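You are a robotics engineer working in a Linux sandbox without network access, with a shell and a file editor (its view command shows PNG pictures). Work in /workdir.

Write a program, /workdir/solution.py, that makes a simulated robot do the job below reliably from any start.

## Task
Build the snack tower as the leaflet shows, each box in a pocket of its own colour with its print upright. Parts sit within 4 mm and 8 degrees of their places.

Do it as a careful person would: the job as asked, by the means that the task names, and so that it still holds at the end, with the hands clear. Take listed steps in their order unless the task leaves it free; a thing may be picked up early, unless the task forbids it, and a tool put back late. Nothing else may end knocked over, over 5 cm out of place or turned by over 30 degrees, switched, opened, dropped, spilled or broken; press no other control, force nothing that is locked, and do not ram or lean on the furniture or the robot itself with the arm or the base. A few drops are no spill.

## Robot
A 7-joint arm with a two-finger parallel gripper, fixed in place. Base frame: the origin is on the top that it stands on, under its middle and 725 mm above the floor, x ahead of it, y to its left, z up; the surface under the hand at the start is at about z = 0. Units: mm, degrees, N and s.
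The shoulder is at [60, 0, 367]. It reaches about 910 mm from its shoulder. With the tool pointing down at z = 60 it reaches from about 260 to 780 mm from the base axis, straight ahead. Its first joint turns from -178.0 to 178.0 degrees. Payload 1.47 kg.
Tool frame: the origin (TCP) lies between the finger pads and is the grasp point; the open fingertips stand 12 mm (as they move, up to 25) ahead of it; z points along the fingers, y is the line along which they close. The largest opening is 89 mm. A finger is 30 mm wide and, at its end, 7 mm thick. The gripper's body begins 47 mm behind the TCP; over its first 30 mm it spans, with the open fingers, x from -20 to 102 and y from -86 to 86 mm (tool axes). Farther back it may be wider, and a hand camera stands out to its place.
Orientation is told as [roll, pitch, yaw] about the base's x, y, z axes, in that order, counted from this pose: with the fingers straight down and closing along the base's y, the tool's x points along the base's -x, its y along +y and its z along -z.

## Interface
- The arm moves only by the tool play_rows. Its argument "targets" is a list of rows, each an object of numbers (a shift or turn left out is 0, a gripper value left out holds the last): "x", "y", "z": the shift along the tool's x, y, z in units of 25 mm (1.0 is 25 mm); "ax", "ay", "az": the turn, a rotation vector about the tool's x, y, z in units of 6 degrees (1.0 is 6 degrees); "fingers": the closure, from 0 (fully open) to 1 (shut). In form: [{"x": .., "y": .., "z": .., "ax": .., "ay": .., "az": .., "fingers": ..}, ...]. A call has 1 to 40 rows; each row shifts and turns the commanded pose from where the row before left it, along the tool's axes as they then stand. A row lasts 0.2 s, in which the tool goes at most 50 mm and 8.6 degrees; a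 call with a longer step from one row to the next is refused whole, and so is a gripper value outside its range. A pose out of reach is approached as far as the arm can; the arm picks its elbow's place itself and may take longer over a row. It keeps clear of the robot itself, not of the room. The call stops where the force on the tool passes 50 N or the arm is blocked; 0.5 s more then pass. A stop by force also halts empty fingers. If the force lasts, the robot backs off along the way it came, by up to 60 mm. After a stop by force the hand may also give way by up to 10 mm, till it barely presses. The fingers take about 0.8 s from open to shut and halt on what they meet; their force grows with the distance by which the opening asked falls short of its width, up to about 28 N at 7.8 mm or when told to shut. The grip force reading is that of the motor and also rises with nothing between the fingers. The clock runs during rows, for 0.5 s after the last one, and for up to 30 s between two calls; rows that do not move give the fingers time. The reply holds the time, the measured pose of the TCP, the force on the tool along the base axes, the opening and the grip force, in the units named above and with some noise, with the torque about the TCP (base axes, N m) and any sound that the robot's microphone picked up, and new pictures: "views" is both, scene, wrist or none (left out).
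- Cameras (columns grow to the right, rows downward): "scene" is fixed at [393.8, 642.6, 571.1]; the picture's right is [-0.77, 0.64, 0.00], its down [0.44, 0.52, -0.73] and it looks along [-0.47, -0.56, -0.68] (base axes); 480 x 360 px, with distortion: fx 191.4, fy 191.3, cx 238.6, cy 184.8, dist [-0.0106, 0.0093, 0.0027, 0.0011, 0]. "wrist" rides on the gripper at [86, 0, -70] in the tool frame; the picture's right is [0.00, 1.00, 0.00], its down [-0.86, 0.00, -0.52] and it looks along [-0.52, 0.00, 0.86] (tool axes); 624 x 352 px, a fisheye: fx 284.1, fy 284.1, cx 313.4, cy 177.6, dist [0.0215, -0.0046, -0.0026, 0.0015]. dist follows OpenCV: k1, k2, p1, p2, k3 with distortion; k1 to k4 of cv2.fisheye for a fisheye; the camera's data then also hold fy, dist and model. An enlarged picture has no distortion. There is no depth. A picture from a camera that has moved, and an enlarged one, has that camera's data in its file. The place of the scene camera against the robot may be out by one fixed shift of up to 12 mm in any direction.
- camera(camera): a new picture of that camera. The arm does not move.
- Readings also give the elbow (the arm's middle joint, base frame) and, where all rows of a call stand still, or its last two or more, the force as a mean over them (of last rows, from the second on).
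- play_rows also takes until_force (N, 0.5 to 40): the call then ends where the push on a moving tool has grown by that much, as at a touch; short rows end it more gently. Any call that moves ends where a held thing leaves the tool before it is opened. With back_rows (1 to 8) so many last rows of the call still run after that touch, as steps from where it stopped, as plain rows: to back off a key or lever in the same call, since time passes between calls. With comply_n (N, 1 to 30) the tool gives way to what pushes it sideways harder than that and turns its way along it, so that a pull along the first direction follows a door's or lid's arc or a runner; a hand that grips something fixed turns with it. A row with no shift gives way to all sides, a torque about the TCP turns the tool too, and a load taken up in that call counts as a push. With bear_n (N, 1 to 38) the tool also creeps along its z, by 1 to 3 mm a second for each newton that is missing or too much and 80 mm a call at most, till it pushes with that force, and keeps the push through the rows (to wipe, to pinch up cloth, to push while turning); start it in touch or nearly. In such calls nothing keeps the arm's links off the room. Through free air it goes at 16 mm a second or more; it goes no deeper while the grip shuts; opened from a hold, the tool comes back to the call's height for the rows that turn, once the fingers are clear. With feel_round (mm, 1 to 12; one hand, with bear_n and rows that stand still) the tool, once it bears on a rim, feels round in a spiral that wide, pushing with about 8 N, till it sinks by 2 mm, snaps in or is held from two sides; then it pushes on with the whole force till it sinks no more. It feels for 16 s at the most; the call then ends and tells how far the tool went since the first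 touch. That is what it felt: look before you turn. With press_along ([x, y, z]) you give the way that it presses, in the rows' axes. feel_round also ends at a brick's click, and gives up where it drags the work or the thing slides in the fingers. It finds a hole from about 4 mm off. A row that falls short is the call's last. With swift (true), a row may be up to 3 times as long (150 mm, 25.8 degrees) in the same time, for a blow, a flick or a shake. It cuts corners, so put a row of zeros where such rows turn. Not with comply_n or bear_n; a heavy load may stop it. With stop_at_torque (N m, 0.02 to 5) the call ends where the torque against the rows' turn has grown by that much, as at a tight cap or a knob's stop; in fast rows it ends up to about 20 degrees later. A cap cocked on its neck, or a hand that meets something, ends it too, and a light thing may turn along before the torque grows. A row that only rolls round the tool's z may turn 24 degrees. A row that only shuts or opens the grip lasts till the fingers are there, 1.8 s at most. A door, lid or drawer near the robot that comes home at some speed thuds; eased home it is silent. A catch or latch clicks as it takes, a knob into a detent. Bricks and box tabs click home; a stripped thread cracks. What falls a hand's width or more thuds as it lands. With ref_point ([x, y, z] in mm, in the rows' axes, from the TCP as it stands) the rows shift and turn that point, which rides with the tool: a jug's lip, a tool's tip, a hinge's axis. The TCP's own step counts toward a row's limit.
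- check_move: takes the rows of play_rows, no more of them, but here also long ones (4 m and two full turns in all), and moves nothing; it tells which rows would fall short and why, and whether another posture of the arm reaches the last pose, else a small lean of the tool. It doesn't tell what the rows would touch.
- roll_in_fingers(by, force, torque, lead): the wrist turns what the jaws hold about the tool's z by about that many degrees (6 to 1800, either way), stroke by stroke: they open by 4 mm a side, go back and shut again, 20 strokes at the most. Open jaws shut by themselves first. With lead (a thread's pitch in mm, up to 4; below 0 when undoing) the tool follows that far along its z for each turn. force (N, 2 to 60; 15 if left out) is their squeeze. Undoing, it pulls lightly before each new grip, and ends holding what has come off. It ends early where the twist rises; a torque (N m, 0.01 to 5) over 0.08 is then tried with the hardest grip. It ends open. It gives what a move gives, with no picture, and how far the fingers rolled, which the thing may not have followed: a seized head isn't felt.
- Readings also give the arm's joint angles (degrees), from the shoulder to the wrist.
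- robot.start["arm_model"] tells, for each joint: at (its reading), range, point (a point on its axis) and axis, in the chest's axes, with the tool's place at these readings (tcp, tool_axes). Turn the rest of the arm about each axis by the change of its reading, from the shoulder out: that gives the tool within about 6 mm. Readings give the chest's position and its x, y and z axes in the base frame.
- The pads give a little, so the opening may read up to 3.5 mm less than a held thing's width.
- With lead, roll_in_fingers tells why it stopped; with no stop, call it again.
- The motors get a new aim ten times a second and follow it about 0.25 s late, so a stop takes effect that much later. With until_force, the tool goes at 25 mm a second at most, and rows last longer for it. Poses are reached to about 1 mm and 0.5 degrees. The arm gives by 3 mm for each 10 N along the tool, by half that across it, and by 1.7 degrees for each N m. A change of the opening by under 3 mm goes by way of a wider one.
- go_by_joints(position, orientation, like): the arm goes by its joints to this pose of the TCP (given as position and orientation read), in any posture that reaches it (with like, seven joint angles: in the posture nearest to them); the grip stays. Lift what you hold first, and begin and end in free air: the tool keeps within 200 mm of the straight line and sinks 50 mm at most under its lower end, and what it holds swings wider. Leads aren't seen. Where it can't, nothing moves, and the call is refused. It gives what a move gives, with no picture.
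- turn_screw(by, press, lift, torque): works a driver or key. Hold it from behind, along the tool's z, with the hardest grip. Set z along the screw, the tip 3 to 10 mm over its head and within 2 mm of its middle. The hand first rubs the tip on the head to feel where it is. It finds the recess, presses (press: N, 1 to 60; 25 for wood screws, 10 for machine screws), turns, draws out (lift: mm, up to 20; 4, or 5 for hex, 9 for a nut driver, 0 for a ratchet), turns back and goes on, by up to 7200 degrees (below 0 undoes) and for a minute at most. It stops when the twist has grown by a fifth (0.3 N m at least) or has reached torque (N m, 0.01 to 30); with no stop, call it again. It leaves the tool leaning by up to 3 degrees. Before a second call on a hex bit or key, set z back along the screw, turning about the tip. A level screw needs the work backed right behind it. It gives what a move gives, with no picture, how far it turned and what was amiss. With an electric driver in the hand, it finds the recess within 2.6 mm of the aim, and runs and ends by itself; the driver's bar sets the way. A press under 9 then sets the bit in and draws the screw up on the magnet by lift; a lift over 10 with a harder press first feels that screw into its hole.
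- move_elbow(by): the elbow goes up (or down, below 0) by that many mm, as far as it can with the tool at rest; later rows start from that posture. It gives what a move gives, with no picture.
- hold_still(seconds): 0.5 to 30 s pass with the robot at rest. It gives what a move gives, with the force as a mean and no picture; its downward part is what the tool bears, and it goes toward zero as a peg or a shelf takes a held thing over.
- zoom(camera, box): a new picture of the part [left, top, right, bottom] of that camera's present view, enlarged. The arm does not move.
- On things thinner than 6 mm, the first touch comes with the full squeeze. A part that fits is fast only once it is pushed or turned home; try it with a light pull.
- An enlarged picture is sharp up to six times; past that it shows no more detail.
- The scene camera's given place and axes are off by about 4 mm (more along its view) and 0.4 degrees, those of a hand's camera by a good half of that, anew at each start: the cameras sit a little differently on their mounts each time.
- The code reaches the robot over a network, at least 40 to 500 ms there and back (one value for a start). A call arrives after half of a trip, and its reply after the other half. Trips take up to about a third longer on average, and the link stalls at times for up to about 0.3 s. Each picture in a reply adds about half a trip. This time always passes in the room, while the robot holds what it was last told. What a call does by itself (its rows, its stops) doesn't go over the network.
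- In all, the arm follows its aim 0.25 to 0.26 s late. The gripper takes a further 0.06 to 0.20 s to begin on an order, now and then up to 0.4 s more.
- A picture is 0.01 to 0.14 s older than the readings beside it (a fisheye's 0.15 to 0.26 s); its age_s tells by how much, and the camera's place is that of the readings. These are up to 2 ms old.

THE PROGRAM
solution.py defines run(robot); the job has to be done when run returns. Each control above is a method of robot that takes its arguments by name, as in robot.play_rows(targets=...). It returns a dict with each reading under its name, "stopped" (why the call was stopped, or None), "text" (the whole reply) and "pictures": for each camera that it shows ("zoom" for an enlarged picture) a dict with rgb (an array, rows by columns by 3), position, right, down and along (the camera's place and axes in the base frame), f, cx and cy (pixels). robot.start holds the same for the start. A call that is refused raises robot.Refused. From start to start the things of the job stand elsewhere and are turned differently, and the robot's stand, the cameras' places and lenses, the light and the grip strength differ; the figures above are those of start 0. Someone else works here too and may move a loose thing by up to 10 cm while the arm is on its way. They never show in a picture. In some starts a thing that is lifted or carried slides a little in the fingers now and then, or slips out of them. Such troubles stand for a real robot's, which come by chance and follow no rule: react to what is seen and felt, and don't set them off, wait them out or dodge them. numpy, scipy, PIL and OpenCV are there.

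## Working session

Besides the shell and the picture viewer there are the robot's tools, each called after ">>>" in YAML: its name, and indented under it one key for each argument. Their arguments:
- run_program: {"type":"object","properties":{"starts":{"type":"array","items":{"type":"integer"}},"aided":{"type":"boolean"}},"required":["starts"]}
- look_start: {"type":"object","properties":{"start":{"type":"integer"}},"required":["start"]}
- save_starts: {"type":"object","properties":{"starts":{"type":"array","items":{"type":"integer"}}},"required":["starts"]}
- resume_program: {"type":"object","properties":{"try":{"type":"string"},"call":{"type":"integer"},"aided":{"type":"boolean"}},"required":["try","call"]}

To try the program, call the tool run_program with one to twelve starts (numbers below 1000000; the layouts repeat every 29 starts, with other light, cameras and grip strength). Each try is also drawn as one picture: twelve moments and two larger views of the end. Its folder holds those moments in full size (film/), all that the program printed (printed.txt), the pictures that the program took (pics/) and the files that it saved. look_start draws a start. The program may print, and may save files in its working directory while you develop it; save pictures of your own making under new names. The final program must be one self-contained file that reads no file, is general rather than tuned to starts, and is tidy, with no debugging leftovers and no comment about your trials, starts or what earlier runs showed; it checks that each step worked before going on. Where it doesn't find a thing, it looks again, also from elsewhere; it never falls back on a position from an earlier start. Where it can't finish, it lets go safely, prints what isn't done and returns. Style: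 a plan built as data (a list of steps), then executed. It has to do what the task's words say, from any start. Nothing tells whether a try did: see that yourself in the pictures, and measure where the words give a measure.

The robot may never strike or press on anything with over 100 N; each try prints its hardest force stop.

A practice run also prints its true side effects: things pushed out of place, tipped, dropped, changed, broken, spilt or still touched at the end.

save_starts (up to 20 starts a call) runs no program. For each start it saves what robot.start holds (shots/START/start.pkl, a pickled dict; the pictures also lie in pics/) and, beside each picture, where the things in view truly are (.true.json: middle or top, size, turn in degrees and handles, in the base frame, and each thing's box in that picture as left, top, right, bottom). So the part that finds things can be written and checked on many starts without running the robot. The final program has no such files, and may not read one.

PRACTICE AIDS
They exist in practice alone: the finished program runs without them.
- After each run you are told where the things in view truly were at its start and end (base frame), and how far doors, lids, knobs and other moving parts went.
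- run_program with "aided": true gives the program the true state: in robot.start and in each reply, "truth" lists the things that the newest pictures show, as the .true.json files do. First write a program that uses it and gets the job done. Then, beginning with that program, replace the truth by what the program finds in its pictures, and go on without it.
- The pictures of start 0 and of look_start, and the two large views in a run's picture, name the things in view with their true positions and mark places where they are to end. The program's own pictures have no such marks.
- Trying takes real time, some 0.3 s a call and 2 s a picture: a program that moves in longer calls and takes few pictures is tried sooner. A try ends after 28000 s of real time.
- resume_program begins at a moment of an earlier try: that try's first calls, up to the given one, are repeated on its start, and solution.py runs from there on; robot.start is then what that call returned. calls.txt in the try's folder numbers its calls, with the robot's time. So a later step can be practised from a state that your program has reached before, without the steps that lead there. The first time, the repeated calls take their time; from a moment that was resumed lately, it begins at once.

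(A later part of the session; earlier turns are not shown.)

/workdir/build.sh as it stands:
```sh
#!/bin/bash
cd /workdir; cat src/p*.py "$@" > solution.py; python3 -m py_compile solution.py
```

```bash
cd /workdir; cat src/p1* src/p2* src/p3*
```

```text
"""Builds the snack tower.

The program keeps a model of the table and of everything on it, fitted to
pictures from the hand's camera. PLAN lists the leaflet's steps. Each step
finds its part, plans a grasp that also suits the part's seat, measures how
the part lies in the fingers, puts it in, and looks whether it sits there.
Units: mm, N; angles are in degrees except joint angles, which are radians.
"""
import time
from collections import namedtuple
from dataclasses import dataclass
from functools import lru_cache
from itertools import product

import cv2
import numpy as np
from scipy import ndimage
from scipy.linalg import block_diag
from scipy.spatial.transform import Rotation

# ---------------------------------------------------------------- geometry

AHEAD, LEFT, UP = np.eye(3)


def shift(x=0.0, y=0.0, z=0.0):
    pose = np.eye(4)
    pose[:3, 3] = x, y, z
    return pose


def twist(rotvec, offset=(0, 0, 0)):
    """The pose with this rotation vector (radians) and this origin."""
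    pose = shift(*offset)
    pose[:3, :3] = cv2.Rodrigues(np.asarray(rotvec, float))[0]
    return pose


def turn(axis, degrees):
    return twist(np.radians(degrees) * np.eye(3)["xyz".index(axis)])


def screws(axis, degrees=0.0, mm=0.0):
    """A stack of poses that turn about an axis and shift along it."""
    degrees, mm = np.broadcast_arrays(degrees, mm)
    poses = np.tile(np.eye(4), (len(mm), 1, 1))
    poses[:, :3, :3] = Rotation.from_rotvec(np.radians(degrees)[:, None] * axis).as_matrix()
    poses[:, :3, 3] = mm[:, None] * axis
    return poses


def inverse(pose):
    return np.linalg.inv(pose)


def carry(pose, points):
    """Points moved by a pose, or by each pose of a stack."""
    return points @ np.swapaxes(pose[..., :3, :3], -1, -2) + pose[..., None, :3, 3]


def rotvec_of(pose):
    return Rotation.from_matrix(pose[..., :3, :3]).as_rotvec()


def norm(vectors):
    return np.sqrt((np.asarray(vectors) ** 2).sum(-1))


def unit(vectors):
    return vectors / (norm(vectors)[..., None] + 1e-12)


def apart(a, b):
    """Distance and angle between two poses."""
    return norm(a[..., :3, 3] - b[..., :3, 3]), np.degrees(norm(rotvec_of(inverse(a) @ b)))


def within(a, b, mm, degrees):
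    distance, angle = apart(a, b)
    return (distance < mm) & (angle < degrees)


def between(a, b, share):
    pose = a @ twist(rotvec_of(inverse(a) @ b) * share)
    pose[:3, 3] = a[:3, 3] + share * (b[:3, 3] - a[:3, 3])
    return pose


def tilt_of(pose):
    return np.degrees(np.arccos(np.clip(pose[..., 2, 2], -1, 1)))


def yaw_of(pose):
    return np.degrees(np.arctan2(pose[..., 1, 0], pose[..., 0, 0]))


def roll_pitch_yaw(pose):
    yaw = yaw_of(pose)
    rest = turn("z", -yaw) @ pose
    return [float(angle) for angle in (*np.degrees(np.arctan2([-rest[1, 2], -rest[2, 0]], [rest[1, 1], rest[0, 0]])), yaw)]


def steps(low, high, pitch):
    """Evenly spread values from low to high, at most a pitch apart."""
    return np.linspace(low, high, int(np.ceil((high - low) / pitch - 1e-6)) + 1)


def lattice(*axes):
    return np.stack(np.meshgrid(*axes, indexing="ij"), -1).reshape(-1, len(axes))


# A block or an elliptic cylinder round its z axis; bore is the half size of a hole along z,
# and taper the slope by which a block's sides lean in.
Solid = namedtuple("Solid", "pose half bore round colour taper", defaults=[0.0])


def block(colour, width, depth, z0, z1, at=np.eye(4), bore=(0, 0), is_round=False):
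    return Solid(at @ shift(z=(z0 + z1) / 2), np.array([width, depth, z1 - z0]) / 2,
                 np.array(bore) / 2, is_round, colour)


def cylinder(colour, diameter, z0, z1, at=np.eye(4), bore=0):
    return block(colour, diameter, diameter, z0, z1, at, (bore, bore), True)


def frustum(colour, bottom, top, z0, z1):
    return block(colour, *[(bottom + top) / 2] * 2, z0, z1)._replace(taper=(bottom - top) / 2 / (z1 - z0))


def placed(solids, pose):
    return [solid._replace(pose=pose @ solid.pose) for solid in solids]


def outline_distance(solid, half, x, y):
    if solid.round:
        return (np.hypot(x / half[0], y / half[1]) - 1) * min(half[:2])
    x, y = np.abs(x) - half[0], np.abs(y) - half[1]
    return np.hypot(np.maximum(x, 0), np.maximum(y, 0)) + np.minimum(np.maximum(x, y), 0)


def distance_to(solid, points):
    local = (points - solid.pose[:3, 3]) @ solid.pose[:3, :3]
    x, y, z = local[..., 0], local[..., 1], np.abs(local[..., 2]) - solid.half[2]
    side = outline_distance(solid, solid.half, x, y)
    if solid.bore[0]:
        side = np.maximum(side, -outline_distance(solid, solid.bore, x, y))
    return np.hypot(np.maximum(side, 0), np.maximum(z, 0)) + np.minimum(np.maximum(side, z), 0)


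def clearance(solids, centres, radii, enough=40.0):
    """For each set of spheres (centres: sets x spheres x 3), its least gap to the solids."""
    gaps = np.full(len(centres), float(enough))
    if len(centres):
        low, high = centres.min(1), centres.max(1)
        middle, spread = (low + high) / 2, norm(high - low) / 2 + radii.max()
        for solid in solids:
            near = np.flatnonzero(distance_to(solid, middle) - spread < gaps)
            if len(near):
                gaps[near] = np.minimum(gaps[near], (distance_to(solid, centres[near]) - radii).min(1))
    return gaps


def span_inside(normals, offsets, start, ways):
    """Where rays enter and leave the room behind some planes."""
    rates = normals @ ways.T + 1e-12
    reach = (offsets - normals @ start)[:, None] / rates
    return np.where(rates < 0, reach, -np.inf).max(0), np.where(rates < 0, np.inf, reach).min(0)


def outline_span(solid, half, start, ways):
    if not solid.round:
        return span_inside(np.c_[(1, -1, 0, 0), (0, 0, 1, -1), [solid.taper] * 4], half[[0, 0, 1, 1]], start, ways)
    start, ways = start[:2] / half[:2], ways[:, :2] / half[:2]
    a, b = (ways ** 2).sum(1) + 1e-15, ways @ start
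    square = b * b - a * (start @ start - 1)
    root = np.sign(square) * np.sqrt(np.abs(square))
    return (-b - root) / a, (-b + root) / a


def cast(solids, origin, ways):
    """How far each ray goes and which solid it meets first (-1: none)."""
    depth, index = np.full(len(ways), np.inf), np.full(len(ways), -1)
    for k, solid in enumerate(solids):
        offset = solid.pose[:3, 3] - origin
        radius, far = norm(solid.half), norm(offset)
        cone = np.sqrt(far ** 2 - radius ** 2) if far > radius else -np.inf
        rays = np.flatnonzero(ways @ offset > cone)
        if not len(rays):
            continue
        start, local = -offset @ solid.pose[:3, :3], ways[rays] @ solid.pose[:3, :3]
        a, b = outline_span(solid, solid.half, start, local)
        z0, z1 = span_inside(np.array([UP, -UP]), solid.half[2], start, local)
        a, b = np.maximum(a, z0), np.minimum(b, z1)
        if solid.bore[0]:
            c, d = outline_span(solid, solid.bore, start, local)
            a = np.where((c < a) & (a < d), d, a)
        hit = (a < b) & (a > 0) & (a < depth[rays])
        depth[rays[hit]], index[rays[hit]] = a[hit], k
    return depth, index


def edges_of(solid, eye, pitch):
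    """Points along a solid's edges, as seen from the eye, and the edges' directions there."""
    points, tangents = [], []

    def line(a, b):
        a, b = (np.array([*(corner - np.sign(corner) * solid.taper * z), z]) for corner, z in (a, b))
        count = max(1, int(norm(b - a) / pitch))
        points.append(a + np.outer((np.arange(count) + 0.5) / count, b - a))
        tangents.append(np.tile(unit(b - a), (count, 1)))

    top = solid.half[2]
    for half in [solid.half[:2]] + [solid.bore] * bool(solid.bore[0]):
        if solid.round:
            angle = np.linspace(0, 2 * np.pi, max(8, int(np.pi * half.sum() / pitch)), endpoint=False)
            for z in (-top, top):
                points.append(np.c_[half[0] * np.cos(angle), half[1] * np.sin(angle), 0 * angle + z])
                tangents.append(unit(np.c_[-half[0] * np.sin(angle), half[1] * np.cos(angle), 0 * angle]))
            seen = ((eye - solid.pose[:3, 3]) @ solid.pose[:3, :3])[:2] / half
            spread = np.arccos(min(1.0, 1 / (norm(seen) + 1e-9)))
            uprights = [half * (np.cos(a), np.sin(a)) for a in np.arctan2(seen[1], seen[0]) + np.array([-spread, spread])]
        else:
            uprights = [half * sign for sign in ((1, 1), (-1, 1), (-1, -1), (1, -1))]
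            for z, k in product((-top, top), range(4)):
                line((uprights[k - 1], z), (uprights[k], z))
        for corner in uprights:
            line((corner, -top), (corner, top))
    return carry(solid.pose, np.vstack(points)), np.vstack(tangents) @ solid.pose[:3, :3].T


def skin_of(solid, pitch):
    """Patches that cover a solid: their middles, and their normals scaled by their areas."""
    def middles(half):
        count = int(np.ceil(2 * half / pitch))
        return ((np.arange(count) + 0.5) / count * 2 - 1) * half

    points, faces, top = [], [], solid.half[2]
    for half, outward in [(solid.half[:2], 1)] + [(solid.bore, -1)] * bool(solid.bore[0]):
        if solid.round:
            angle = np.linspace(0, 2 * np.pi, max(6, int(np.pi * half.sum() / pitch)), endpoint=False)
            corners = half * np.c_[np.cos(angle), np.sin(angle)]
        else:
            ends = half * np.array([(1, 1), (-1, 1), (-1, -1), (1, -1)])
            corners = np.vstack([np.linspace(a, b, int(np.ceil(norm(b - a) / pitch)), endpoint=False)
                                 for a, b in zip(ends, np.roll(ends, -1, 0))])
        sides, zero = np.roll(corners, -1, 0) - corners, np.zeros(len(corners))
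        levels = middles(top)
        for z in levels:
            points.append(np.c_[corners + sides / 2, zero + z])
            faces.append(np.c_[sides[:, 1], -sides[:, 0], zero] * outward * 2 * top / len(levels))
    if solid.bore[0]:
        lid = (corners + sides / 2) * (1 + solid.half[:2] / solid.bore) / 2
    else:
        lid = lattice(middles(solid.half[0]), middles(solid.half[1]))
        lid = lid[outline_distance(solid, solid.half, *lid.T) < 0]
    area = (np.pi if solid.round else 4) * (solid.half[:2].prod() - solid.bore.prod())
    for side in (-1, 1):
        points.append(np.c_[lid, np.full(len(lid), side * top)])
        faces.append(np.tile(side * area / len(lid) * UP, (len(lid), 1)))
    return carry(solid.pose, np.vstack(points)), np.vstack(faces) @ solid.pose[:3, :3].T


def lowest(solids):
    """The height of the solids' lowest point."""
    def drop(solid):
        reach = np.abs(solid.pose[2, :3]) * solid.half
        return reach[2] + (norm(reach[:2]) if solid.round else reach[:2].sum())
    return min(solid.pose[2, 3] - drop(solid) for solid in solids)


def spheres_of(blocks, bead=10.0):
    """Spheres that fill the blocks, each a little larger than would just fit; beads fill out the edges of thick ones."""
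    centres, radii = [], []
    for solid in blocks:
        radius = solid.half.min()
        groups = [(lattice(*(steps(radius - h, h - radius, 1.5 * radius) for h in solid.half)), 1.1 * radius)]
        if radius > 1.5 * bead:
            beads = lattice(*(steps(bead - h, h - bead, 3 * bead) for h in solid.half))
            groups.append((beads[(np.abs(beads) > solid.half - bead - 0.01).sum(1) > 1], bead))
        for points, size in groups:
            centres.append(carry(solid.pose, points))
            radii.append(np.full(len(points), size))
    return np.vstack(centres), np.concatenate(radii)


# ---------------------------------------------------------------- the things

DARK, WHITE, PAPER, TAN, RED, BLUE, GREEN, PINK, PURPLE, HAND = range(10)


@dataclass(eq=False)
class Kind:
    name: str
    colour: int
    solids: list        # its shape, in a frame whose z is up when it stands
    half: np.ndarray    # half its overall size
    fold: int           # so many turns about its z look alike
    rests: list         # the ways in which it lies still, upright first


UPRIGHT = [np.eye(4)]
ROUNDING = 1.4       # of the boxes' edges
BOARD_TOP = 8.0
BASE_FLOOR, TIER_FLOOR = 12.0, 8.0
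SHOULDER = 84.0      # from the post's foot to where the tier rests
STEM_SEAT = 36.0     # from the tier's underside to the bottom of the hole in its hub


def pocket_pose(angle, radius):
    return turn("z", angle) @ shift(radius) @ turn("z", 90)


BASE_POCKETS = [pocket_pose(45 * k, 68.2) for k in range(8)]
TIER_POCKETS = [pocket_pose(90 * k, 51.1) for k in range(4)]


def box_kind(name, colour, width, height):
    label = block(WHITE, 0.775 * width, 0.397 * height, -9.02, 9.02, shift(z=0.535 * height) @ turn("x", 90), is_round=True)
    return Kind(name, colour, [block(colour, width, 18, 0, height), label], np.array([width, 18, height]) / 2, 2,
                UPRIGHT + [turn("x", 90), turn("y", 90)])


RED_BOX = box_kind("red wafer box", RED, 40, 80)
BLUE_BOX = box_kind("blue wafer box", BLUE, 40, 80)
GREEN_BOX = box_kind("green mint box", GREEN, 36, 56)
BOXES = (RED_BOX, BLUE_BOX, GREEN_BOX)

BASE = Kind("tower base", PINK,
            [cylinder(TAN, 200, 0, 11.5), cylinder(PINK, 182.4, 11.5, 38, bore=176.7),
             block(WHITE, 37, 37, 11.5, 29.6, bore=(27.8, 27.8))]
            + [block((RED, BLUE)[k % 2], 48, 25.8, 11.5, 33.6, at, (42.8, 20.4)) for k, at in enumerate(BASE_POCKETS)],
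            np.array([100, 100, 19.0]), 4, UPRIGHT)
POST = Kind("centre post", WHITE,
            [cylinder(WHITE, 42, 20, 84), frustum(WHITE, 23.6, 26, 0, 3), block(WHITE, 26, 26, 3, 20),
             block(WHITE, 18, 18, 84, 96), frustum(WHITE, 18, 13.8, 96, 100)],
            np.array([21, 21, 50.0]), 4, UPRIGHT + [turn("x", 90) @ turn("z", roll) for roll in (0, 30, 60)])
TIER = Kind("upper tier", PINK,
            [cylinder(TAN, 150, 0, 7.5), cylinder(PINK, 143.6, 7.5, 28, bore=138), cylinder(WHITE, 40, 7.5, 58, bore=7)]
            + [block(GREEN, 43.8, 25.9, 7.5, 24.2, at, (38.4, 20.2)) for at in TIER_POCKETS],
            np.array([75, 75, 29.0]), 4, UPRIGHT)
FLOWER = Kind("flower topper", PURPLE,
              [block(PURPLE, 34, 19.7, -1.5, 1.5, turn("z", 60 * k) @ shift(15, 0, 56) @ turn("y", -42), is_round=True)
               for k in range(6)] + [cylinder(GREEN, 5.8, 0, 52), cylinder(TAN, 15.6, 54, 61.6)],
              np.array([29, 26, 35.0]), 6, UPRIGHT + [turn("x", 70), turn("x", 180)])
LEAFLET = Kind("leaflet", PAPER,
               [block(PAPER, 297, 420, -3, 0, shift(-96, 0, 2) @ turn("y", -62) @ shift(148.5)),
                block(PAPER, 190, 420, 0, 3), block(HAND, 60, 300, 3, 200, shift(55))],
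               np.array([96, 210, 132.0]), 1, UPRIGHT)


def board_kind(name, fittings):
    return Kind(name, TAN, [block(TAN, 260, 270, 0, BOARD_TOP)] + fittings, np.array([130, 135, 10.0]), 1, UPRIGHT)


WAFER_BOARD = board_kind("wafer board", [
    block(TAN, *size, BOARD_TOP, 20, shift(x, y), np.subtract(size, 8))
    for x, y in lattice([-86, 0, 86], [-88, 0, 88]) for size in [(36, 52) if x * y < 0 else (30, 52)]])
MINT_BOARD = board_kind("mint board", [block(TAN, 30, 48, BOARD_TOP, 20, shift(-93, y), (22, 40)) for y in (-102, -34, 34, 102)]
< truncated lines 359-470 >
... poses that cut a straight way into rows."""
    distance, angle = apart(start, goal)
    count = max(1, int(np.ceil(max(distance / pitch, angle / 7))))
    return [between(start, goal, (k + 1) / count) for k in range(count)]


class Chain:
    """The arm's kinematics. Every method takes stacks of postures or poses."""
    LONGEST = 648      # from the shoulder to the wrist
    LINK_RADII = np.array([50, 52, 58, 68, 58, 58, 60, 64, 82, 70, 70, 70])

    def __init__(self, start):
        model = start["arm_model"]
        chest = np.round(start["chest position"])
        self.at = np.radians(model["at"])
        self.low, self.high = np.radians(model["range"]).T
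        self.points, self.axes = np.array(model["point"]) + chest, unit(np.array(model["axis"], float))
        self.tool = shift(*(model["tcp"] + chest))
        self.tool[:3, :3] = Rotation.from_matrix(np.array(model["tool_axes"]).T).as_matrix()
        self.cross = np.array([np.cross(np.eye(3), axis) for axis in self.axes])

    def forward(self, q):
        """The tool's poses, and a point and the direction of each joint's axis."""
        angle = (q - self.at)[..., None, None]
        turns = np.eye(3) + np.sin(angle) * self.cross + (1 - np.cos(angle)) * (self.cross @ self.cross)
        pose = np.tile(np.eye(4), (len(q), 1, 1))
        rot, origin = pose[:, :3, :3], pose[:, :3, 3]
        points, axes = np.empty((2, len(q), 7, 3))
        for k in range(7):
            points[:, k], axes[:, k] = rot @ self.points[k] + origin, rot @ self.axes[k]
            rot = rot @ turns[:, k]
            origin = points[:, k] - rot @ self.points[k]
        pose[:, :3, :3], pose[:, :3, 3] = rot, origin
        return pose @ self.tool, points, axes

    def jacobian(self, q):
        pose, points, axes = self.forward(q)
        moves = np.cross(axes, pose[:, None, :3, 3] - points) / 300
        return pose, np.concatenate([moves, axes], 2).transpose(0, 2, 1)

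    def solve(self, goals, q, rounds=30):
        """Postures that reach the goals, found from q with little swivel of the elbow."""
        q, active = np.array(q, float), np.arange(len(q))
        ease = np.array([1, 1, 0.03, 1, 1, 1, 50])
        for _ in range(rounds):
            pose, jac = self.jacobian(q[active])
            error = np.c_[(goals[active, :3, 3] - pose[:, :3, 3]) / 300, np.cross(pose[:, :3, 2], goals[active, :3, 2])]
            eased = jac * ease
            step = eased.transpose(0, 2, 1) @ np.linalg.solve(eased @ jac.transpose(0, 2, 1) + 4e-4 * np.eye(6), error[..., None])
            step = step[..., 0] / np.maximum(1, np.abs(step[:, :6, 0]).max(1, keepdims=True) / 0.5)
            q[active, :6] = np.clip(q[active] + step, self.low + 0.04, self.high - 0.04)[:, :6]
            active = active[norm(error) > 5e-4]
            if not len(active):
                break
        pose = self.forward(q)[0]
        roll = np.arctan2((goals[:, :3, 0] * pose[:, :3, 1]).sum(1), (goals[:, :3, 0] * pose[:, :3, 0]).sum(1))
        q[:, 6] = (q[:, 6] + roll + np.pi) % (2 * np.pi) - np.pi
        reached = (norm(goals[:, :3, 3] - pose[:, :3, 3]) < 0.5) & (norm(goals[:, :3, 2] - pose[:, :3, 2]) < 0.004)
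        return q, reached & (np.abs(q[:, 6]) < self.high[6] - 0.1)

    def postures(self, goals, widely=False):
        """Postures for the goals, with the index of the goal that each reaches."""
        wrist = goals[:, :3, 3] - 200 * goals[:, :3, 2] - self.points[0]
        bearing = np.arctan2(wrist[:, 1], wrist[:, 0])
        seeds = [(0, 0, 0, 2.0, bend, 0.8, 0) for bend in (0, 1.5, -1.5)]
        if widely:
            seeds += [(-swivel, lean, swivel, 2.2, bend, 0.8, 0) for swivel in (-1.2, -0.6, 0.6, 1.2)
                      for lean in (-0.5, 0.6) for bend in (1.2, -1.2)]
            seeds += [(np.pi, -0.6, swivel, 2.0, bend, 0.8, 0) for swivel in (-2.6, 2.6) for bend in (1.2, -1.2)]
        which = np.repeat(np.arange(len(goals)), len(seeds))
        q = np.tile(np.array(seeds, float), (len(goals), 1))
        q[:, 0] = (q[:, 0] + bearing[which] + np.pi) % (2 * np.pi) - np.pi
        q, reached = self.solve(goals[which], q)
        keep = np.flatnonzero(reached)
        keep = keep[np.unique(np.c_[which[keep], np.round(q[keep, :6] / 0.4)], axis=0, return_index=True)[1]]
        return q[keep], which[keep]

    def stretch(self, poses):
        """How far from the shoulder the wrist has to be at least for each pose; it circles the tool's axis."""
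        wrist, shoulder = carry(inverse(self.tool), self.points[5:6])[0], carry(inverse(poses), self.points[1:2])[:, 0]
        return np.hypot(shoulder[:, 2] - wrist[2], norm(shoulder[:, :2]) - norm(wrist[:2]))

    def strain(self, q):
        """A cost for postures that are twisted, close to a limit, close to singular or have the elbow at or behind the pole."""
        room = np.minimum(q - self.low, self.high - q)
        weakest = np.linalg.svd(self.jacobian(q)[1], compute_uv=False)[:, -1]
        elbow, axis = (part[:, 3] for part in self.forward(q)[1:])
        by_pole = np.maximum(115 - norm((elbow - 70 * axis)[:, :2] - POLE[:2, 3]), -60 - elbow[:, 0])
        return (0.5 * np.abs(q[:, 2]) + 0.3 * np.abs(q[:, 4]) + 6 * np.maximum(0.25 - room, 0).sum(1)
                + 8 * np.maximum(0.25 - weakest, 0) + np.clip(by_pole / 12, 0, 4))

    def links(self, q):
        """The middles of spheres that cover the arm, from the flange back."""
        pose, points, axes = self.forward(q)
        tcp, way, wrist = pose[:, :3, 3], pose[:, :3, 2], points[:, 5]
        centres = ([tcp - back * way for back in (180, 215, 255)]
                   + [wrist - back * axes[:, 4] for back in (0, 70, 140, 210, 280)] + [points[:, 3]]
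                   + [points[:, 1] + share * (points[:, 3] - points[:, 1]) for share in (0.75, 0.5, 0.25)])
        return np.stack(centres, 1)


class Arm:
    """Moves the robot and keeps track of the pose that it was last told."""

    def __init__(self, robot):
        self.robot, self.chain = robot, Chain(robot.start)
        self.read(robot.start)
        self.opening, self.random = OPEN, np.random.default_rng(0)

    def read(self, reply, aim=None):
        self.reply = reply
        self.pose = shift(*reply["position"])
        self.pose[:3, :3] = Rotation.from_euler("xyz", reply["orientation"], degrees=True).as_matrix() @ DOWN[:3, :3]
        self.q, self.width = np.radians(reply["joint angles"]), reply["width"]
        on_aim = aim is not None and not reply["stopped"] and within(aim, self.pose, 5, 2.5)
        self.aim = aim if on_aim else self.pose
        return on_aim

    def follow(self, poses, **options):
        """Goes through poses that lie a row apart; tells whether it got to the last."""
        for first in range(0, len(poses), 40):
            part = [self.aim, *poses[first:first + 40]]
            moves = [inverse(a) @ b for a, b in zip(part, part[1:])]
            rows = [dict(zip(("x", "y", "z", "ax", "ay", "az"),
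                             np.r_[move[:3, 3] / 25, np.degrees(rotvec_of(move)) / 6].tolist())) for move in moves]
            if not self.read(self.robot.play_rows(targets=rows, **options), part[-1]):
                return False
        return True

    def line(self, goal, pitch=40.0, **options):
        """Goes straight to the goal; tells whether it got there."""
        return self.follow(pieces(self.aim, goal, pitch), **options)

    def settle(self, goal):
        """Takes out what is left between the measured pose and the goal."""
        for _ in range(3):
            if within(self.pose, goal, 0.5, 0.35):
                break
            self.line(self.aim @ inverse(self.pose) @ goal)

    def fingers(self, opening):
        closure = float(np.clip(1 - opening / OPEN, 0, 1))
        self.read(self.robot.play_rows(targets=[{"fingers": closure}]), self.aim)
        self.opening = opening

    def swing(self, q):
        """Goes to a posture by the joints, in hops that keep close to straight lines."""
        start = self.q
        path = start + np.linspace(0, 1, 25)[:, None] * (q - start)
        poses = self.chain.forward(path)[0]
        tcp, first = poses[:, :3, 3], 0
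        while first < len(path) - 1:
            last = len(path) - 1
            while last > first + 1:
                part = tcp[first:last + 1]
                if (norm(part - np.linspace(part[0], part[-1], len(part))).max() < 130
                        and part[:, 2].min() > min(part[0, 2], part[-1, 2]) - 30):
                    break
                last -= 1
            first = self.hop(path, poses, first, last)

    def hop(self, path, poses, first, last):
        """Goes along the path to the last place or, if the robot refuses that, to a nearer one; returns the place."""
        try:
            arrived = self.read(self.robot.go_by_joints(
                position=poses[last, :3, 3].tolist(), orientation=roll_pitch_yaw(poses[last] @ DOWN),
                like=np.degrees(path[last]).tolist()), poses[last])
        except self.robot.Refused:
            if last > first + 2:
                return self.hop(path, poses, first, (first + last) // 2)
            arrived = self.line(poses[last], 30)
        if not arrived:
            raise Trouble(self.reply["stopped"] or "the arm fell short")
        return last

    def gaps(self, solids, q, opening, load=None):
        """The least gap that the arm, the hand and what it holds leave in each posture."""
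        return np.minimum(hand_gaps(solids, self.chain.forward(q)[0], opening, load), self.link_gaps(solids, q))

    def link_gaps(self, solids, q):
        links, radii = self.chain.links(q), self.chain.LINK_RADII
        return np.minimum(clearance(solids + STAND, links, radii) + 5, clearance(COLUMN, links[:, :5], radii[:5]) + 15)

    def travel(self, zones, goal, load=None, risk=None):
        way = Router(self, zones, goal, load, risk).find()
        if way is None:
            raise Trouble("no clear way")
        for q in way[1:]:
            self.swing(q)


class Router:
    """Finds postures that lead the arm, with the points of its load, clear of everything to a goal.

    zones: lists of solids; close to its ends, the way may be as near to a zone as that end is.
    risk: gives a price for each of the places that the load passes.
    """
    MARGIN = 18

    def __init__(self, arm, zones, goal, load, risk):
        self.arm, self.chain, self.zones, self.load, self.risk = arm, arm.chain, zones, load, risk
        self.ends, self.random = np.array([arm.q, goal]), arm.random
        self.tight = [arm.gaps(zone, self.ends, arm.opening, load) - 2 for zone in zones]

    @staticmethod
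    def samples(starts, stops):
        shares = np.linspace(0, 1, 4 + int(np.abs(stops - starts).max() / 0.05))
        return shares, (starts[:, None] + shares[:, None] * (stops - starts)[:, None]).reshape(-1, 7)

    def clear_share(self, starts, stops):
        """How much of each straight way is clear."""
        shares, q = self.samples(starts, stops)
        clear = ((q > self.chain.low) & (q < self.chain.high)).all(1)
        for zone, tight in zip(self.zones, self.tight):
            needed = np.minimum(self.MARGIN, (tight + 40 * np.abs(q[:, None] - self.ends).max(2)).min(1))
            clear &= self.arm.gaps(zone, q, self.arm.opening, self.load) >= needed
        return shares[np.maximum(clear.reshape(len(starts), -1).cumprod(1).sum(1) - 1, 0)]

    def prices(self, starts, stops):
        starts, stops = np.broadcast_arrays(np.atleast_2d(starts), stops)
        lengths = norm(stops - starts)
        if not self.risk:
            return lengths
        places = carry(self.chain.forward(self.samples(starts, stops)[1])[0], self.load.mean(0)[None])[:, 0]
        return lengths * (1 + self.risk(places).reshape(len(starts), -1).mean(1))

    def is_clear(self, *way):
        return (self.clear_share(np.array(way[:-1]), np.array(way[1:])) == 1).all()

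    def improved(self, way):
        """The way with its bends moved or left out, where that is cheaper and stays clear."""
        if self.risk and len(way) < 5:
            way = [q for a, b in zip(way, way[1:]) for q in np.linspace(a, b, 4 // (len(way) - 1) + 1)[:-1]] + way[-1:]
        for age in range(8):
            for k in range(len(way) - 2, 0, -1):
                before, bend, after = way[k - 1:k + 2]
                flatter = bend + self.random.uniform(0, 1, (12, 7)) ** 2 * (np.clip(bend, *np.sort([before, after], 0)) - bend)
                aside = self.random.normal(0, 0.2, (24, 3)) @ np.linalg.pinv(self.chain.jacobian(bend[None])[1][0], 0.05)[:, :3].T
                bends = np.vstack([bend, flatter, bend + aside])
                prices = self.prices(before, bends) + self.prices(bends, after)
                if (age > 3 or not self.risk) and self.prices(before, after)[0] < prices.min() + 0.5 and self.is_clear(before, after):
                    del way[k]
                    continue
                cheaper = [j for j in np.argsort(prices)[:12] if prices[j] < prices[0]]
                way[k] = next((bends[j] for j in cheaper if self.is_clear(before, bends[j], after)), bend)
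        return way

    def find(self, rounds=60):
        """The way, or None. Clear ways grow from both ends till two meet."""
        ends, random = self.ends, self.random
        lifts = np.array([shift(x, y, z) for z in (60, 130, 220) for x, y in ((0, 0), (-60, 0), (0, 60), (0, -60))])
        trees, tried = [[[q]] for q in ends], set()
        for age in range(rounds):
            tips = [np.array([way[-1] for way in tree]) for tree in trees]
            lengths = [np.array([norm(np.diff(way, axis=0)).sum() for way in tree]) for tree in trees]
            costs = norm(tips[0][:, None] - tips[1]) + (lengths[0][:, None] + lengths[1]) / max(age, 1)
            pairs = [pair for pair in zip(*np.unravel_index(np.argsort(costs, None)[:1000], costs.shape)) if pair not in tried][:16]
            tried.update(pairs)
            for i, j in pairs:
                if self.is_clear(tips[0][i], tips[1][j]):
                    return self.improved(trees[0][i] + trees[1][j][::-1])
            for tree, own in zip(trees, tips):
                aims = ends[0] + random.uniform(0, 1, (24, 1)) * (ends[1] - ends[0]) + random.normal(0, min(0.3 + 0.04 * age, 1.5), (24, 7))
                if age == 0:
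                    aims[:len(lifts)] = self.chain.solve(lifts @ self.chain.forward(own)[0], np.tile(own, (len(lifts), 1)))[0]
                nearest = norm(aims[:, None] - own).argmin(1)
                moves = np.clip(aims, self.chain.low + 0.1, self.chain.high - 0.1) - own[nearest]
                moves /= np.maximum(1, np.abs(moves).max(1, keepdims=True))
                shares = self.clear_share(own[nearest], own[nearest] + moves)
                tree += [tree[k] + [own[k] + share * move] for k, move, share in zip(nearest, moves, shares) if share > 0.15]
        return None
```

```bash
cd /workdir; ./build.sh; python3 dev/names.py solution.py; grep -n "truth\|open(\|pickle\|imwrite\|DEBUG\|TODO" solution.py; cat src/p9*
```

```text
undefined []
unused ['run']
# ---------------------------------------------------------------- the job

# seats: where the parts go, in the frame of their carrier; depth: how far they slide in.
Step = namedtuple("Step", "text kind carrier seats depth")

PLAN = [
    Step("centre post into the base", POST, BASE, [shift(z=BASE_FLOOR)], 18),
    Step("red boxes into the red pockets", RED_BOX, BASE, [at @ shift(z=BASE_FLOOR) for at in BASE_POCKETS[0::2]], 22),
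    Step("blue boxes into the blue pockets", BLUE_BOX, BASE, [at @ shift(z=BASE_FLOOR) for at in BASE_POCKETS[1::2]], 22),
    Step("upper tier onto the post", TIER, POST, [shift(z=SHOULDER)], 16),
    Step("green boxes into the green pockets", GREEN_BOX, TIER, [at @ shift(z=TIER_FLOOR) for at in TIER_POCKETS], 16),
    Step("flower into the tier's hub", FLOWER, TIER, [shift(z=STEM_SEAT)], 58 - STEM_SEAT),
]

SURVEY = [(-130, 480), (170, 480), (130, 160), (130, -160), (170, -480), (-130, -480), (-150, -130)]     # table's frame
SQUEEZE = 12.0         # the fingers are told to close this much further than a thing is wide
SHUT = 1.2             # fingers that stand closer than this hold nothing
PROBES = [point for point in lattice(*[steps(-2.4, 2.4, 1.2)] * 2) if 0 < norm(point) < 3]     # round a seat's middle
MISHAPS = 10           # in one step, before it is given up


class Builder:
    def __init__(self, robot):
        self.arm = Arm(robot)
        self.eyes = Eyes(self.arm)
        self.world = self.planner = self.base = None
        self.held = None          # the thing in the fingers,
        self.hold = None          # its pose in the tool's frame,
        self.held_width = None    # and its width there
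        self.taken_at = None      # the tool's pose when it took that thing
        self.spurned = []         # grasps that have come to nothing since a part last went in

    # ------------------------------------------------------------ keeping the picture of the table true

    def airspace(self):
        """The zones that the arm keeps clear of on its way: what is known, and all the room that missing things might take."""
        zones, missing = [self.world.obstacles(self.held)], self.world.missing()
        if missing:
            zones.append([block(HAND, *2 * TABLE_HALF, 0, 290 if LEAFLET in missing else 112, self.world.table)])
        return zones

    def view_of(self, target, distance, cost_of=FROM_ABOVE, span=None, through=()):
        """A list with one picture of the target, or none if the camera can't get there."""
        screens = self.world.solids(*through) + STAND + COLUMN if through else STAND + COLUMN
        if not self.eyes.go_to_see(target, self.airspace(), distance, cost_of, screens):
            return []
        return [self.eyes.shoot(target, span) if span else self.eyes.shoot()]

    def find_the_table(self):
        self.arm.fingers(OPEN)
        self.arm.line(shift(z=max(0, 390 - self.arm.pose[2, 3])) @ self.arm.pose)
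        unknown = [block(HAND, 4000, 4000, -100, 290), cylinder(HAND, 3000, 0, 1500, shift(60), bore=900)]
        views, table = [], None
        for bearings, out, slant in (((-75, -15, 45, 100), 400, 0), ((-110, -60, -10, 40, 90), 700, 36)):
            for bearing in sorted(bearings, key=lambda b: -b * np.sign(self.arm.q[0])):
                if self.eyes.go_to_see((shift(60) @ turn("z", bearing) @ shift(out))[:3, 3], [unknown], 540, looking(-way_up(bearing, -slant))):
                    views.append(self.eyes.shoot())
            table, lead = find_table(views) if views else (None, 0)
            if lead > 0.12:
                break
        if table is None:
            raise Trouble("the table can't be seen")
        self.world = World(table)
        self.planner = Planner(self.arm, self.world)
        self.eyes.lens.gains = white_balance(views, self.world.table)
        return views

    def survey(self, bearing=None):
        """Pictures of the whole table, from above or leaning toward a bearing."""
        price = FROM_ABOVE if bearing is None else looking(-way_up(bearing, 30))
        return [view for x, y in SURVEY for view in self.view_of((self.world.table @ shift(x, y))[:3, 3], 480, price)]

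    def calibrate(self, views):
        """Finds how the camera sits on the hand, from views all round the base."""
        base, close = self.base, []
        for bearing, slant, roll in ((0, 0, 0), (90, 36, 90), (180, 45, 180), (270, 36, 270)):
            price = looking(-way_up(yaw_of(self.world.table) + bearing, slant), turn("z", roll)[:3, 0])
            close += self.view_of(base.middle, 290, price, 130)
        for reach in (8, 4, 2):
            fit(base, views + close, self.world.scenery(base), reach=reach, lens=self.eyes.lens)
        leaflet = self.world.all_of(LEAFLET)[0]
        fit(leaflet, views + close, self.world.scenery(leaflet), reach=10)
        return close

    def get_to_know_the_table(self):
        views = self.find_the_table()
        for bearing in (None, 0, 180):
            views += self.survey(bearing)
            for kind in (LEAFLET, BASE):
                if kind in self.world.missing():
                    self.world.discover(kind, views)
            if not {LEAFLET, BASE} & set(self.world.missing()):
                self.base = self.world.all_of(BASE)[0]
                self.world.discover_all(views + self.calibrate(views))
                if self.world.missing():
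                    self.world.discover_all(views[-len(SURVEY):] + self.survey(yaw_of(self.world.table) + 180))
                return
        raise Trouble("the base or the leaflet can't be found")

    def views_round(self, target, distance, slant, span=None):
        """Pictures of the target from three sides, which differ from one time to the next."""
        first = yaw_of(self.world.table) + 180 + self.arm.random.uniform(-25, 25)
        self.arm.fingers(OPEN)
        return [view for bearing in (-110, 0, 110)
                for view in self.view_of(target, distance, looking(-way_up(first + bearing, slant)), span)]

    def tower_views(self):
        return self.views_round(self.base.middle + 70 * UP, 340, 50, 160)

    def take_stock(self, views, **where):
        """Follows the tower, drops what the views show to be gone, and looks for all that is missing."""
        world = self.world
        if not views:
            raise Trouble("the camera can't get to where it would see")
        if world.follow_tower(views) is False:
            views = views + self.tower_views()
            if world.follow_tower(views) is False:
                world.find_again(self.base, views)
        for thing in [thing for step in PLAN[::-1] for thing in world.all_of(step.kind)]:
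            if sum(world.is_gone(thing, view) for view in views) >= min(2, len(views)):
                world.forget(thing)
        for heights in ((4,), (4, 35, 95)):
            for step in PLAN:
                self.find_seated(step, views)
            world.discover_all(views, heights=heights, **where)

    def find_seated(self, step, views):
        """Notes missing parts that turn out to sit in the step's seats."""
        for seat in self.free_seats(step):
            if step.kind in self.world.missing():
                search = Search(step.kind, views, self.world.scenery())
                sighting = max((search.judge(seat @ turn("z", yaw), trust(2, 3)) for yaw in (0, 30)[:1 + (step.kind is FLOWER)]),
                               key=lambda s: s.share)
                if sighting.share > 0.68 and sighting.purity > -0.6 and self.sits(sighting.thing, seat):
                    self.note_seated(sighting.thing, seat, self.world.all_of(step.carrier)[0])
                    self.world.things.append(sighting.thing)

    def search_from(self, point):
        """Looks for missing parts round a point, then on the tower, then all over the table."""
        point = point * (1, 1, 0)
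        views = self.views_round(point, 400, 30)
        self.take_stock(views, frame=shift(*point), half=(260, 260))
        if self.world.lacks_parts():
            self.take_stock(views + self.tower_views())
        if self.world.lacks_parts():
            self.take_stock(self.survey())

    def search_everywhere(self, kind):
        """Looks over the table, each time from elsewhere, till a missing thing of this kind is found."""
        self.arm.fingers(OPEN)
        views, before = [], len(self.world.all_of(kind))
        for bearing in (None, 0, 120, 240):
            views = views[-len(SURVEY):] + self.survey(bearing)
            self.take_stock(views)
            if len(self.world.all_of(kind)) > before or kind not in self.world.missing():
                return
        raise Trouble(f"a {kind.name} can't be found")

    def lost(self, thing, why):
        place = thing.middle
        self.world.forget(thing)
        return Missing(f"the {thing.kind.name} {why}", place)

    def confirm(self, thing, view):
        """Brings the thing's pose up to date, if the view shows it."""
        found = self.world.track(thing, [view])
        if found is False or (found is None and self.world.is_gone(thing, view)):
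            raise self.lost(thing, "isn't where it was")

    def examine(self, thing):
        """Looks closely at a loose thing, to know just how it lies and which end is up."""
        last_way = None
        for _ in range(3):
            def price(ways, _):
                cost = 1.5 * np.arccos(-ways[:, 2])
                if thing.kind in BOXES:
                    cost += 8 * np.maximum(0.55 - np.abs(ways @ thing.pose[:3, 1]), 0)
                return cost if last_way is None else cost + 12 * np.maximum(ways @ last_way - 0.8, 0)
            views = self.view_of(thing.middle, 240, price, thing.kind.half.max() + 45, through=[thing])
            if not views:
                break
            if not self.world.study(thing, views[0]):
                raise self.lost(thing, "isn't where it was")
            side = self.world.print_side(thing) if thing.kind in BOXES else 1
            if side < 0:
                thing.pose = end_for_end(thing.kind, thing.pose)
            if abs(side) > 0.06 and (last_way is not None or tilt_of(thing.pose) < 1):
                return
            last_way = views[0].pose[:3, 2]

    # ------------------------------------------------------------ seats

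    def free_seats(self, step):
        taken = [thing.pose[:3, 3] for thing in self.world.all_of(step.kind) if thing.carrier]
        seats = [carrier.pose @ seat for carrier in self.world.all_of(step.carrier) for seat in step.seats
                 if carrier.carrier or carrier.kind is BASE]
        return [seat for seat in seats if all(norm(seat[:3, 3] - place) > 15 for place in taken)]

    @staticmethod
    def sits(thing, seat):
        centre = shift(z=thing.kind.half[2])
        twin = nearest_twin(thing.kind, seat, thing.pose)
        if thing.kind is FLOWER:
            return norm(thing.middle - (seat @ centre)[:3, 3]) < 4 and tilt_of(thing.pose) < 7
        return within(thing.pose @ centre, twin @ centre, 3.5, 7)

    @staticmethod
    def note_seated(thing, seat, carrier):
        """The thing stands level in its seat, a little toward where it was seen."""
        aside = (thing.middle - seat[:3, 3])[:2] / 2
        thing.pose, thing.carrier, thing.leans = shift(*aside) @ nearest_twin(thing.kind, seat, thing.pose), carrier, False

    def seat_goals(self, step, thing):
        """The free seats that no stray thing lies across."""
        strays = [solid for other in self.world.things if other is not thing and not other.carrier
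                  and other.kind is not BASE for solid in other.solids]
        seats = [seat for seat in self.free_seats(step)
                 if clearance(strays, carry(seat, hull_of(step.kind))[None], np.zeros(1))[0] > 1]
        return [(twin, 0) for seat in seats for twin in twins(step.kind, seat)]

    # ------------------------------------------------------------ handling

    def go(self, goal, why, **options):
        self.arm.line(goal, **options)
        if self.arm.reply["stopped"] or not within(self.arm.pose, goal, 8, 4):
            raise Trouble(f"{why}: {self.arm.reply['stopped'] or 'the arm fell short'}")

    def take(self, thing, move):
        arm, planned = self.arm, thing.pose @ move.entry
        arm.fingers(move.opening)
        arm.travel(self.airspace(), move.to_take)
        self.confirm(thing, self.eyes.shoot())
        goal, away = thing.pose @ move.entry, arm.aim
        if not within(goal, planned, 5, 10) or hand_gaps(self.world.obstacles(thing), goal[None], arm.opening)[0] < TIGHT / 2:
            thing.views = []
            raise Trouble(f"the {thing.kind.name} has shifted")
        arm.settle(goal @ shift(z=-apart(goal, arm.pose)[0]))
        if not arm.line(goal @ inverse(arm.pose) @ arm.aim, pitch=5, until_force=5):
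            arm.line(away)
            raise self.lost(thing, "was touched too early")
        arm.settle(goal)
        arm.fingers(move.width - SQUEEZE)
        if not max(move.width - 6, SHUT) < arm.width < move.width + 4:
            arm.fingers(max(gape(arm.width), move.opening))
            arm.line(away)
            raise self.lost(thing, "wasn't gripped well")
        self.held, self.hold, self.held_width = thing, inverse(arm.pose) @ goal @ inverse(move.grasp), move.width
        self.taken_at, arm.opening, thing.views, thing.carrier = arm.pose, move.width, [], None
        self.lift()

    def load(self):
        return carry(self.hold, hull_of(self.held.kind))

    def lift(self):
        up = self.planner.way_off(self.arm.q, self.world.obstacles(self.held), self.held_width, self.load())
        rise = 40 * UP if up is None else self.arm.chain.forward(up[None])[0][0, :3, 3] - self.arm.pose[:3, 3]
        self.go(shift(*rise) @ self.arm.aim, "lifting", pitch=15)
        self.check_grip()

    def carry_to(self, posture):
        self.arm.travel(self.airspace(), posture, self.load(), self.world.risk)

    def check_grip(self):
        """Notes where the held thing is now, or that it has left the fingers."""
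        thing = self.held
        thing.pose = self.arm.pose @ self.hold
        if self.arm.width < max(self.held_width - SQUEEZE + 2, SHUT):
            self.held = None
            raise self.lost(thing, "slipped out")

    def measure_hold(self, view):
        """Finds how the thing lies in the fingers: about as it did, slid down, or swung round in them."""
        self.check_grip()
        thing, scenery = self.held, self.world.scenery(self.held)

        def match(pose, prior):
            trial = Thing(thing.kind, pose)
            share, count = fit(trial, [view], scenery, prior, reach=5)
            return share, share * count / (count + 8), trial.pose

        def best(first, others, lead):
            better = [other for other in others if min(other[0] - first[0], other[1] - first[1]) > lead]
            return max(better, key=lambda found: found[1] - 0.01 * sum(apart(found[2], thing.pose)), default=first)

        ups = np.array([UP, self.arm.pose[:3, :3] @ self.taken_at[2, :3]])     # it may have slid against either
        spread = np.linalg.inv(trust((1.2, 0.7, 1.2), (1.5, 1.2 + 2 * norm(ups[0] - ups[1]), 2), self.arm.pose))
        firmly, loosely = np.linalg.inv(spread + block_diag(8 * ups.T @ ups, 0, 0, 0)), trust((4, 0.7, 4), (3, 6, 3), self.arm.pose)
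        found = best(match(thing.pose, firmly), [match(shift(*-mm * up) @ thing.pose, firmly)
                                                 for up in ups[:1 + (ups[0] @ ups[1] < 0.95)] for mm in range(7, 43, 7)], 0.04)
        if found[0] < 0.75:
            swung = [shift(z=-slide) @ self.arm.pose @ shift(z=10) @ turn("y", swing) @ turn("x", tip) @ shift(z=-10) @ self.hold
                     for slide, swing, tip in product((0, 8, 16), (0, -12, 12, -24, 24), (0, -9, 9))]
            found = best(found, [match(pose, loosely) for pose in swung], 0.2)
        if found[0] < 0.35:
            raise Trouble(f"the {thing.kind.name} can't be made out in the fingers")
        thing.pose, self.hold = found[2], inverse(self.arm.pose) @ found[2]

    def carrier_pose(self, step, view):
        """Follows the tower as a whole, and returns just where the view shows the step's carrier."""
        carrier = self.world.all_of(step.carrier)[0]
        found = self.world.follow_tower([view], trust((2, 2, 0.05), (0.05, 0.05, 2)))
        trial = Thing(carrier.kind, carrier.pose)
        share, count = fit(trial, [view], self.world.scenery(carrier), trust((0.8, 0.8, 0.05), (0.05, 0.05, 0.7)), reach=2.5)
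        if (found is False and share < 0.7) or (share < 0.3 and count > 40):
            raise Trouble("the tower isn't as it was")
        return trial.pose

    def hold_over(self, goal_in, height):
        """Brings the held thing over its goal, which goal_in finds in a view; returns the tool's pose that would set it there."""
        for _ in range(3):
            view = self.eyes.shoot()
            self.measure_hold(view)
            tool = goal_in(view) @ inverse(self.hold)
            if hand_gaps(self.world.obstacles(self.held), tool[None], self.held_width + SPARE / 2)[0] < -1:
                raise Trouble("the hand has no room, as the part lies in it")
            rise = self.arm.pose[2, 3] - tool[2, 3]
            level = shift(z=max(rise, height)) @ tool
            settled = rise < height + 12 and within(level, self.arm.pose, 3, 2.5)
            for pose in (level, shift(z=height + 6) @ tool) if rise > height + 12 else (shift(z=height) @ tool,):
                self.go(pose, "lining up", pitch=10, until_force=5)
            if settled:
                break
        self.arm.settle(shift(z=height) @ tool)
        return tool

    def lower(self, tool, force=3):
        """Lowers the held thing gently till it touches; returns how far short of that pose of the tool it stopped."""
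        self.arm.line(shift(z=tool[2, 3] - self.arm.pose[2, 3] - 22) @ self.arm.aim, pitch=2, until_force=force)
        self.check_grip()
        return self.arm.pose[2, 3] - tool[2, 3]

    def push_home(self, tool, depth, probes):
        """Lowers the held thing into a seat of this depth; tells whether it is down.

        Where it meets the rim, it is raised and tried a little aside, first toward where the rim pushes it.
        """
        axes = (tool @ self.hold)[:3, :2]
        untried, aside = [axes @ point for point in PROBES], np.zeros(3)
        short = self.lower(tool)
        for _ in range(probes):
            if short <= depth - 7:
                break
            lead = aside / 2 + np.clip(self.arm.reply["force"], -1.5, 1.5) * (1, 1, 0)
            aside = untried.pop(np.argmin(norm(untried - lead)))
            over = shift(*aside + (short + 3) * UP) @ tool
            self.go(shift(z=3) @ self.arm.aim, "raising")
            self.arm.line(over)
            self.arm.settle(over)
            short = self.lower(tool)
        if 1.5 < short <= depth - 7:
            short = self.lower(tool, 10)
        return short < 6

    def let_go(self):
        arm, thing = self.arm, self.held
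        thing.pose, self.held = arm.pose @ self.hold, None
        arm.fingers(gape(self.held_width))
        back = self.planner.way_out(arm.q, -arm.pose[:3, 2], 50, self.world.obstacles(thing), arm.opening, left=thing.solids)
        distance = 60 if back is None else apart(arm.chain.forward(back[None])[0][0], arm.pose)[0]
        self.go(arm.aim @ shift(z=-distance), "drawing back", pitch=12)

    def insert(self, step, goal):
        """Puts the held thing into its seat, and looks whether it sits there."""
        thing, carrier = self.held, self.world.all_of(step.carrier)[0]
        seat = inverse(carrier.pose) @ goal
        for probes in (5, 10, len(PROBES)):
            tool = self.hold_over(lambda view: self.carrier_pose(step, view) @ seat, step.depth + 5)
            if self.push_home(tool, step.depth, probes):
                break
            self.go(shift(z=step.depth + 10 + tool[2, 3] - self.arm.pose[2, 3]) @ self.arm.aim, "backing out", pitch=10)
        else:
            raise Trouble(f"the {thing.kind.name} doesn't go in")
        self.let_go()
        self.note_seated(thing, carrier.pose @ seat, carrier)
        view = self.eyes.shoot()
        goal = self.carrier_pose(step, view) @ seat
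        if self.world.track(thing, [view], trust((1.5, 1.5, 1), 2)) is False or not self.sits(thing, goal):
            raise self.lost(thing, "doesn't seem to sit right")
        self.note_seated(thing, carrier.pose @ seat, carrier)

    def set_down(self, goal):
        thing = self.held
        self.lower(self.hold_over(lambda view: goal, 8))
        self.let_go()
        thing.pose, thing.leans = self.world.laid_down(thing), False

    def put_away(self):
        """Frees the hand: sets what it holds on a free place, or else lowers it where it is."""
        thing = self.held
        try:
            self.lift()
            grasp = Grasps(*[inverse(self.hold)[None], np.array([self.held_width])] * 2, np.zeros(1))
            goals = sum(self.planner.asides(thing), [])
            move = self.planner.cheapest(thing, grasp, goals, widely=True) if goals else None
            if move:
                self.carry_to(move.to_set)
                self.set_down(move.goal)
        except Missing:
            raise
        except Trouble as trouble:
            print(f"  {trouble}")
        if self.held:
            self.check_grip()
            self.arm.line(shift(z=-lowest(thing.solids) - 3) @ self.arm.aim, pitch=4, until_force=3)
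            self.let_go()
            raise self.lost(thing, "had to be let go")

    # ------------------------------------------------------------ the steps

    def next_part(self, step):
        """A stray thing that lies on the tower, else the step's loose part that is easiest to get at.

        If that part has failed more than once, a neighbour that may be in its way comes first.
        """
        loose = [thing for thing in self.world.things if thing.kind in GRIPS and not thing.carrier]

        def neighbour(thing):
            gaps = [(clearance(other.solids, thing.middle[None, None], np.zeros(1), 100)[0], other) for other in loose if other is not thing]
            return min(gaps, key=lambda pair: pair[0], default=(100, None))

        on_tower = [thing for thing in loose if norm((thing.middle - self.base.middle)[:2]) < 95]
        parts = on_tower or [thing for thing in loose if thing.kind is step.kind]
        part = min(parts, key=lambda thing: (thing.failures, tilt_of(thing.pose) > 20, -neighbour(thing)[0]), default=None)
        if part and part.failures > 1:
            gap, other = neighbour(part)
            if gap < 80 and other.failures < part.failures - 1:
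                return other
        return part

    def move(self, thing, step=None):
        """Puts the thing into a seat of the step if that can be done, else where it is better placed."""
        thing.failures += 1
        self.examine(thing)
        seats = self.seat_goals(step, thing) if step else []
        move = self.planner.transfer(thing, [seats] + self.planner.asides(thing), self.spurned)
        if move is None:
            raise Trouble(f"the {thing.kind.name} can't be taken")
        self.spurned.append(move.entry)
        self.take(thing, move)
        self.carry_to(move.to_set)
        if any(move.goal is seat for seat, _ in seats):
            self.insert(step, move.goal)
            self.spurned = []
        else:
            self.set_down(move.goal)
            thing.failures = 0
            self.spurned.pop()

    def advance(self, step):
        """Gets one move further with the step."""
        thing = self.next_part(step)
        if thing is None:
            return self.search_everywhere(step.kind)
        self.move(thing, step if thing.kind is step.kind else None)
        if not self.unfinished():
            self.look_over_tower()

    def attempt(self, action, *details):
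        """Does the action; after trouble, gets the hand free and the picture of the table true again."""
        try:
            action(*details)
        except (Trouble, self.arm.robot.Refused) as trouble:
            self.recover(trouble)

    def recover(self, trouble):
        for _ in range(3):
            print(f"  {trouble}")
            try:
                if self.held:
                    self.put_away()
                if isinstance(trouble, Missing):
                    self.search_from(trouble.place)
                else:
                    self.look_over_tower()
                return
            except Trouble as further:
                trouble = further

    def look_over_tower(self):
        """Parts that have left their seats count as loose again."""
        self.take_stock(self.tower_views())

    def unfinished(self):
        return [step for step in PLAN if sum(bool(thing.carrier) for thing in self.world.all_of(step.kind)) < len(step.seats)]

    def build(self):
        """Works on the first unfinished step till none is left or one has failed too often."""
        turns_left = {step.text: 2 * len(step.seats) + MISHAPS for step in PLAN}
        while self.unfinished():
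            step = self.unfinished()[0]
            turns_left[step.text] -= 1
            if turns_left[step.text] < 0:
                return
            self.attempt(self.advance, step)


class Missing(Trouble):
    """A thing isn't where it should be."""

    def __init__(self, text, place):
        super().__init__(text)
        self.place = place


def run(robot):
    builder = Builder(robot)
    try:
        builder.get_to_know_the_table()
    except Trouble as trouble:
        print(f"Nothing is built: {trouble}.")
        return
    builder.build()
    for step in PLAN:
        print(("NOT DONE: " if any(step is left for left in builder.unfinished()) else "done: ") + step.text)
```

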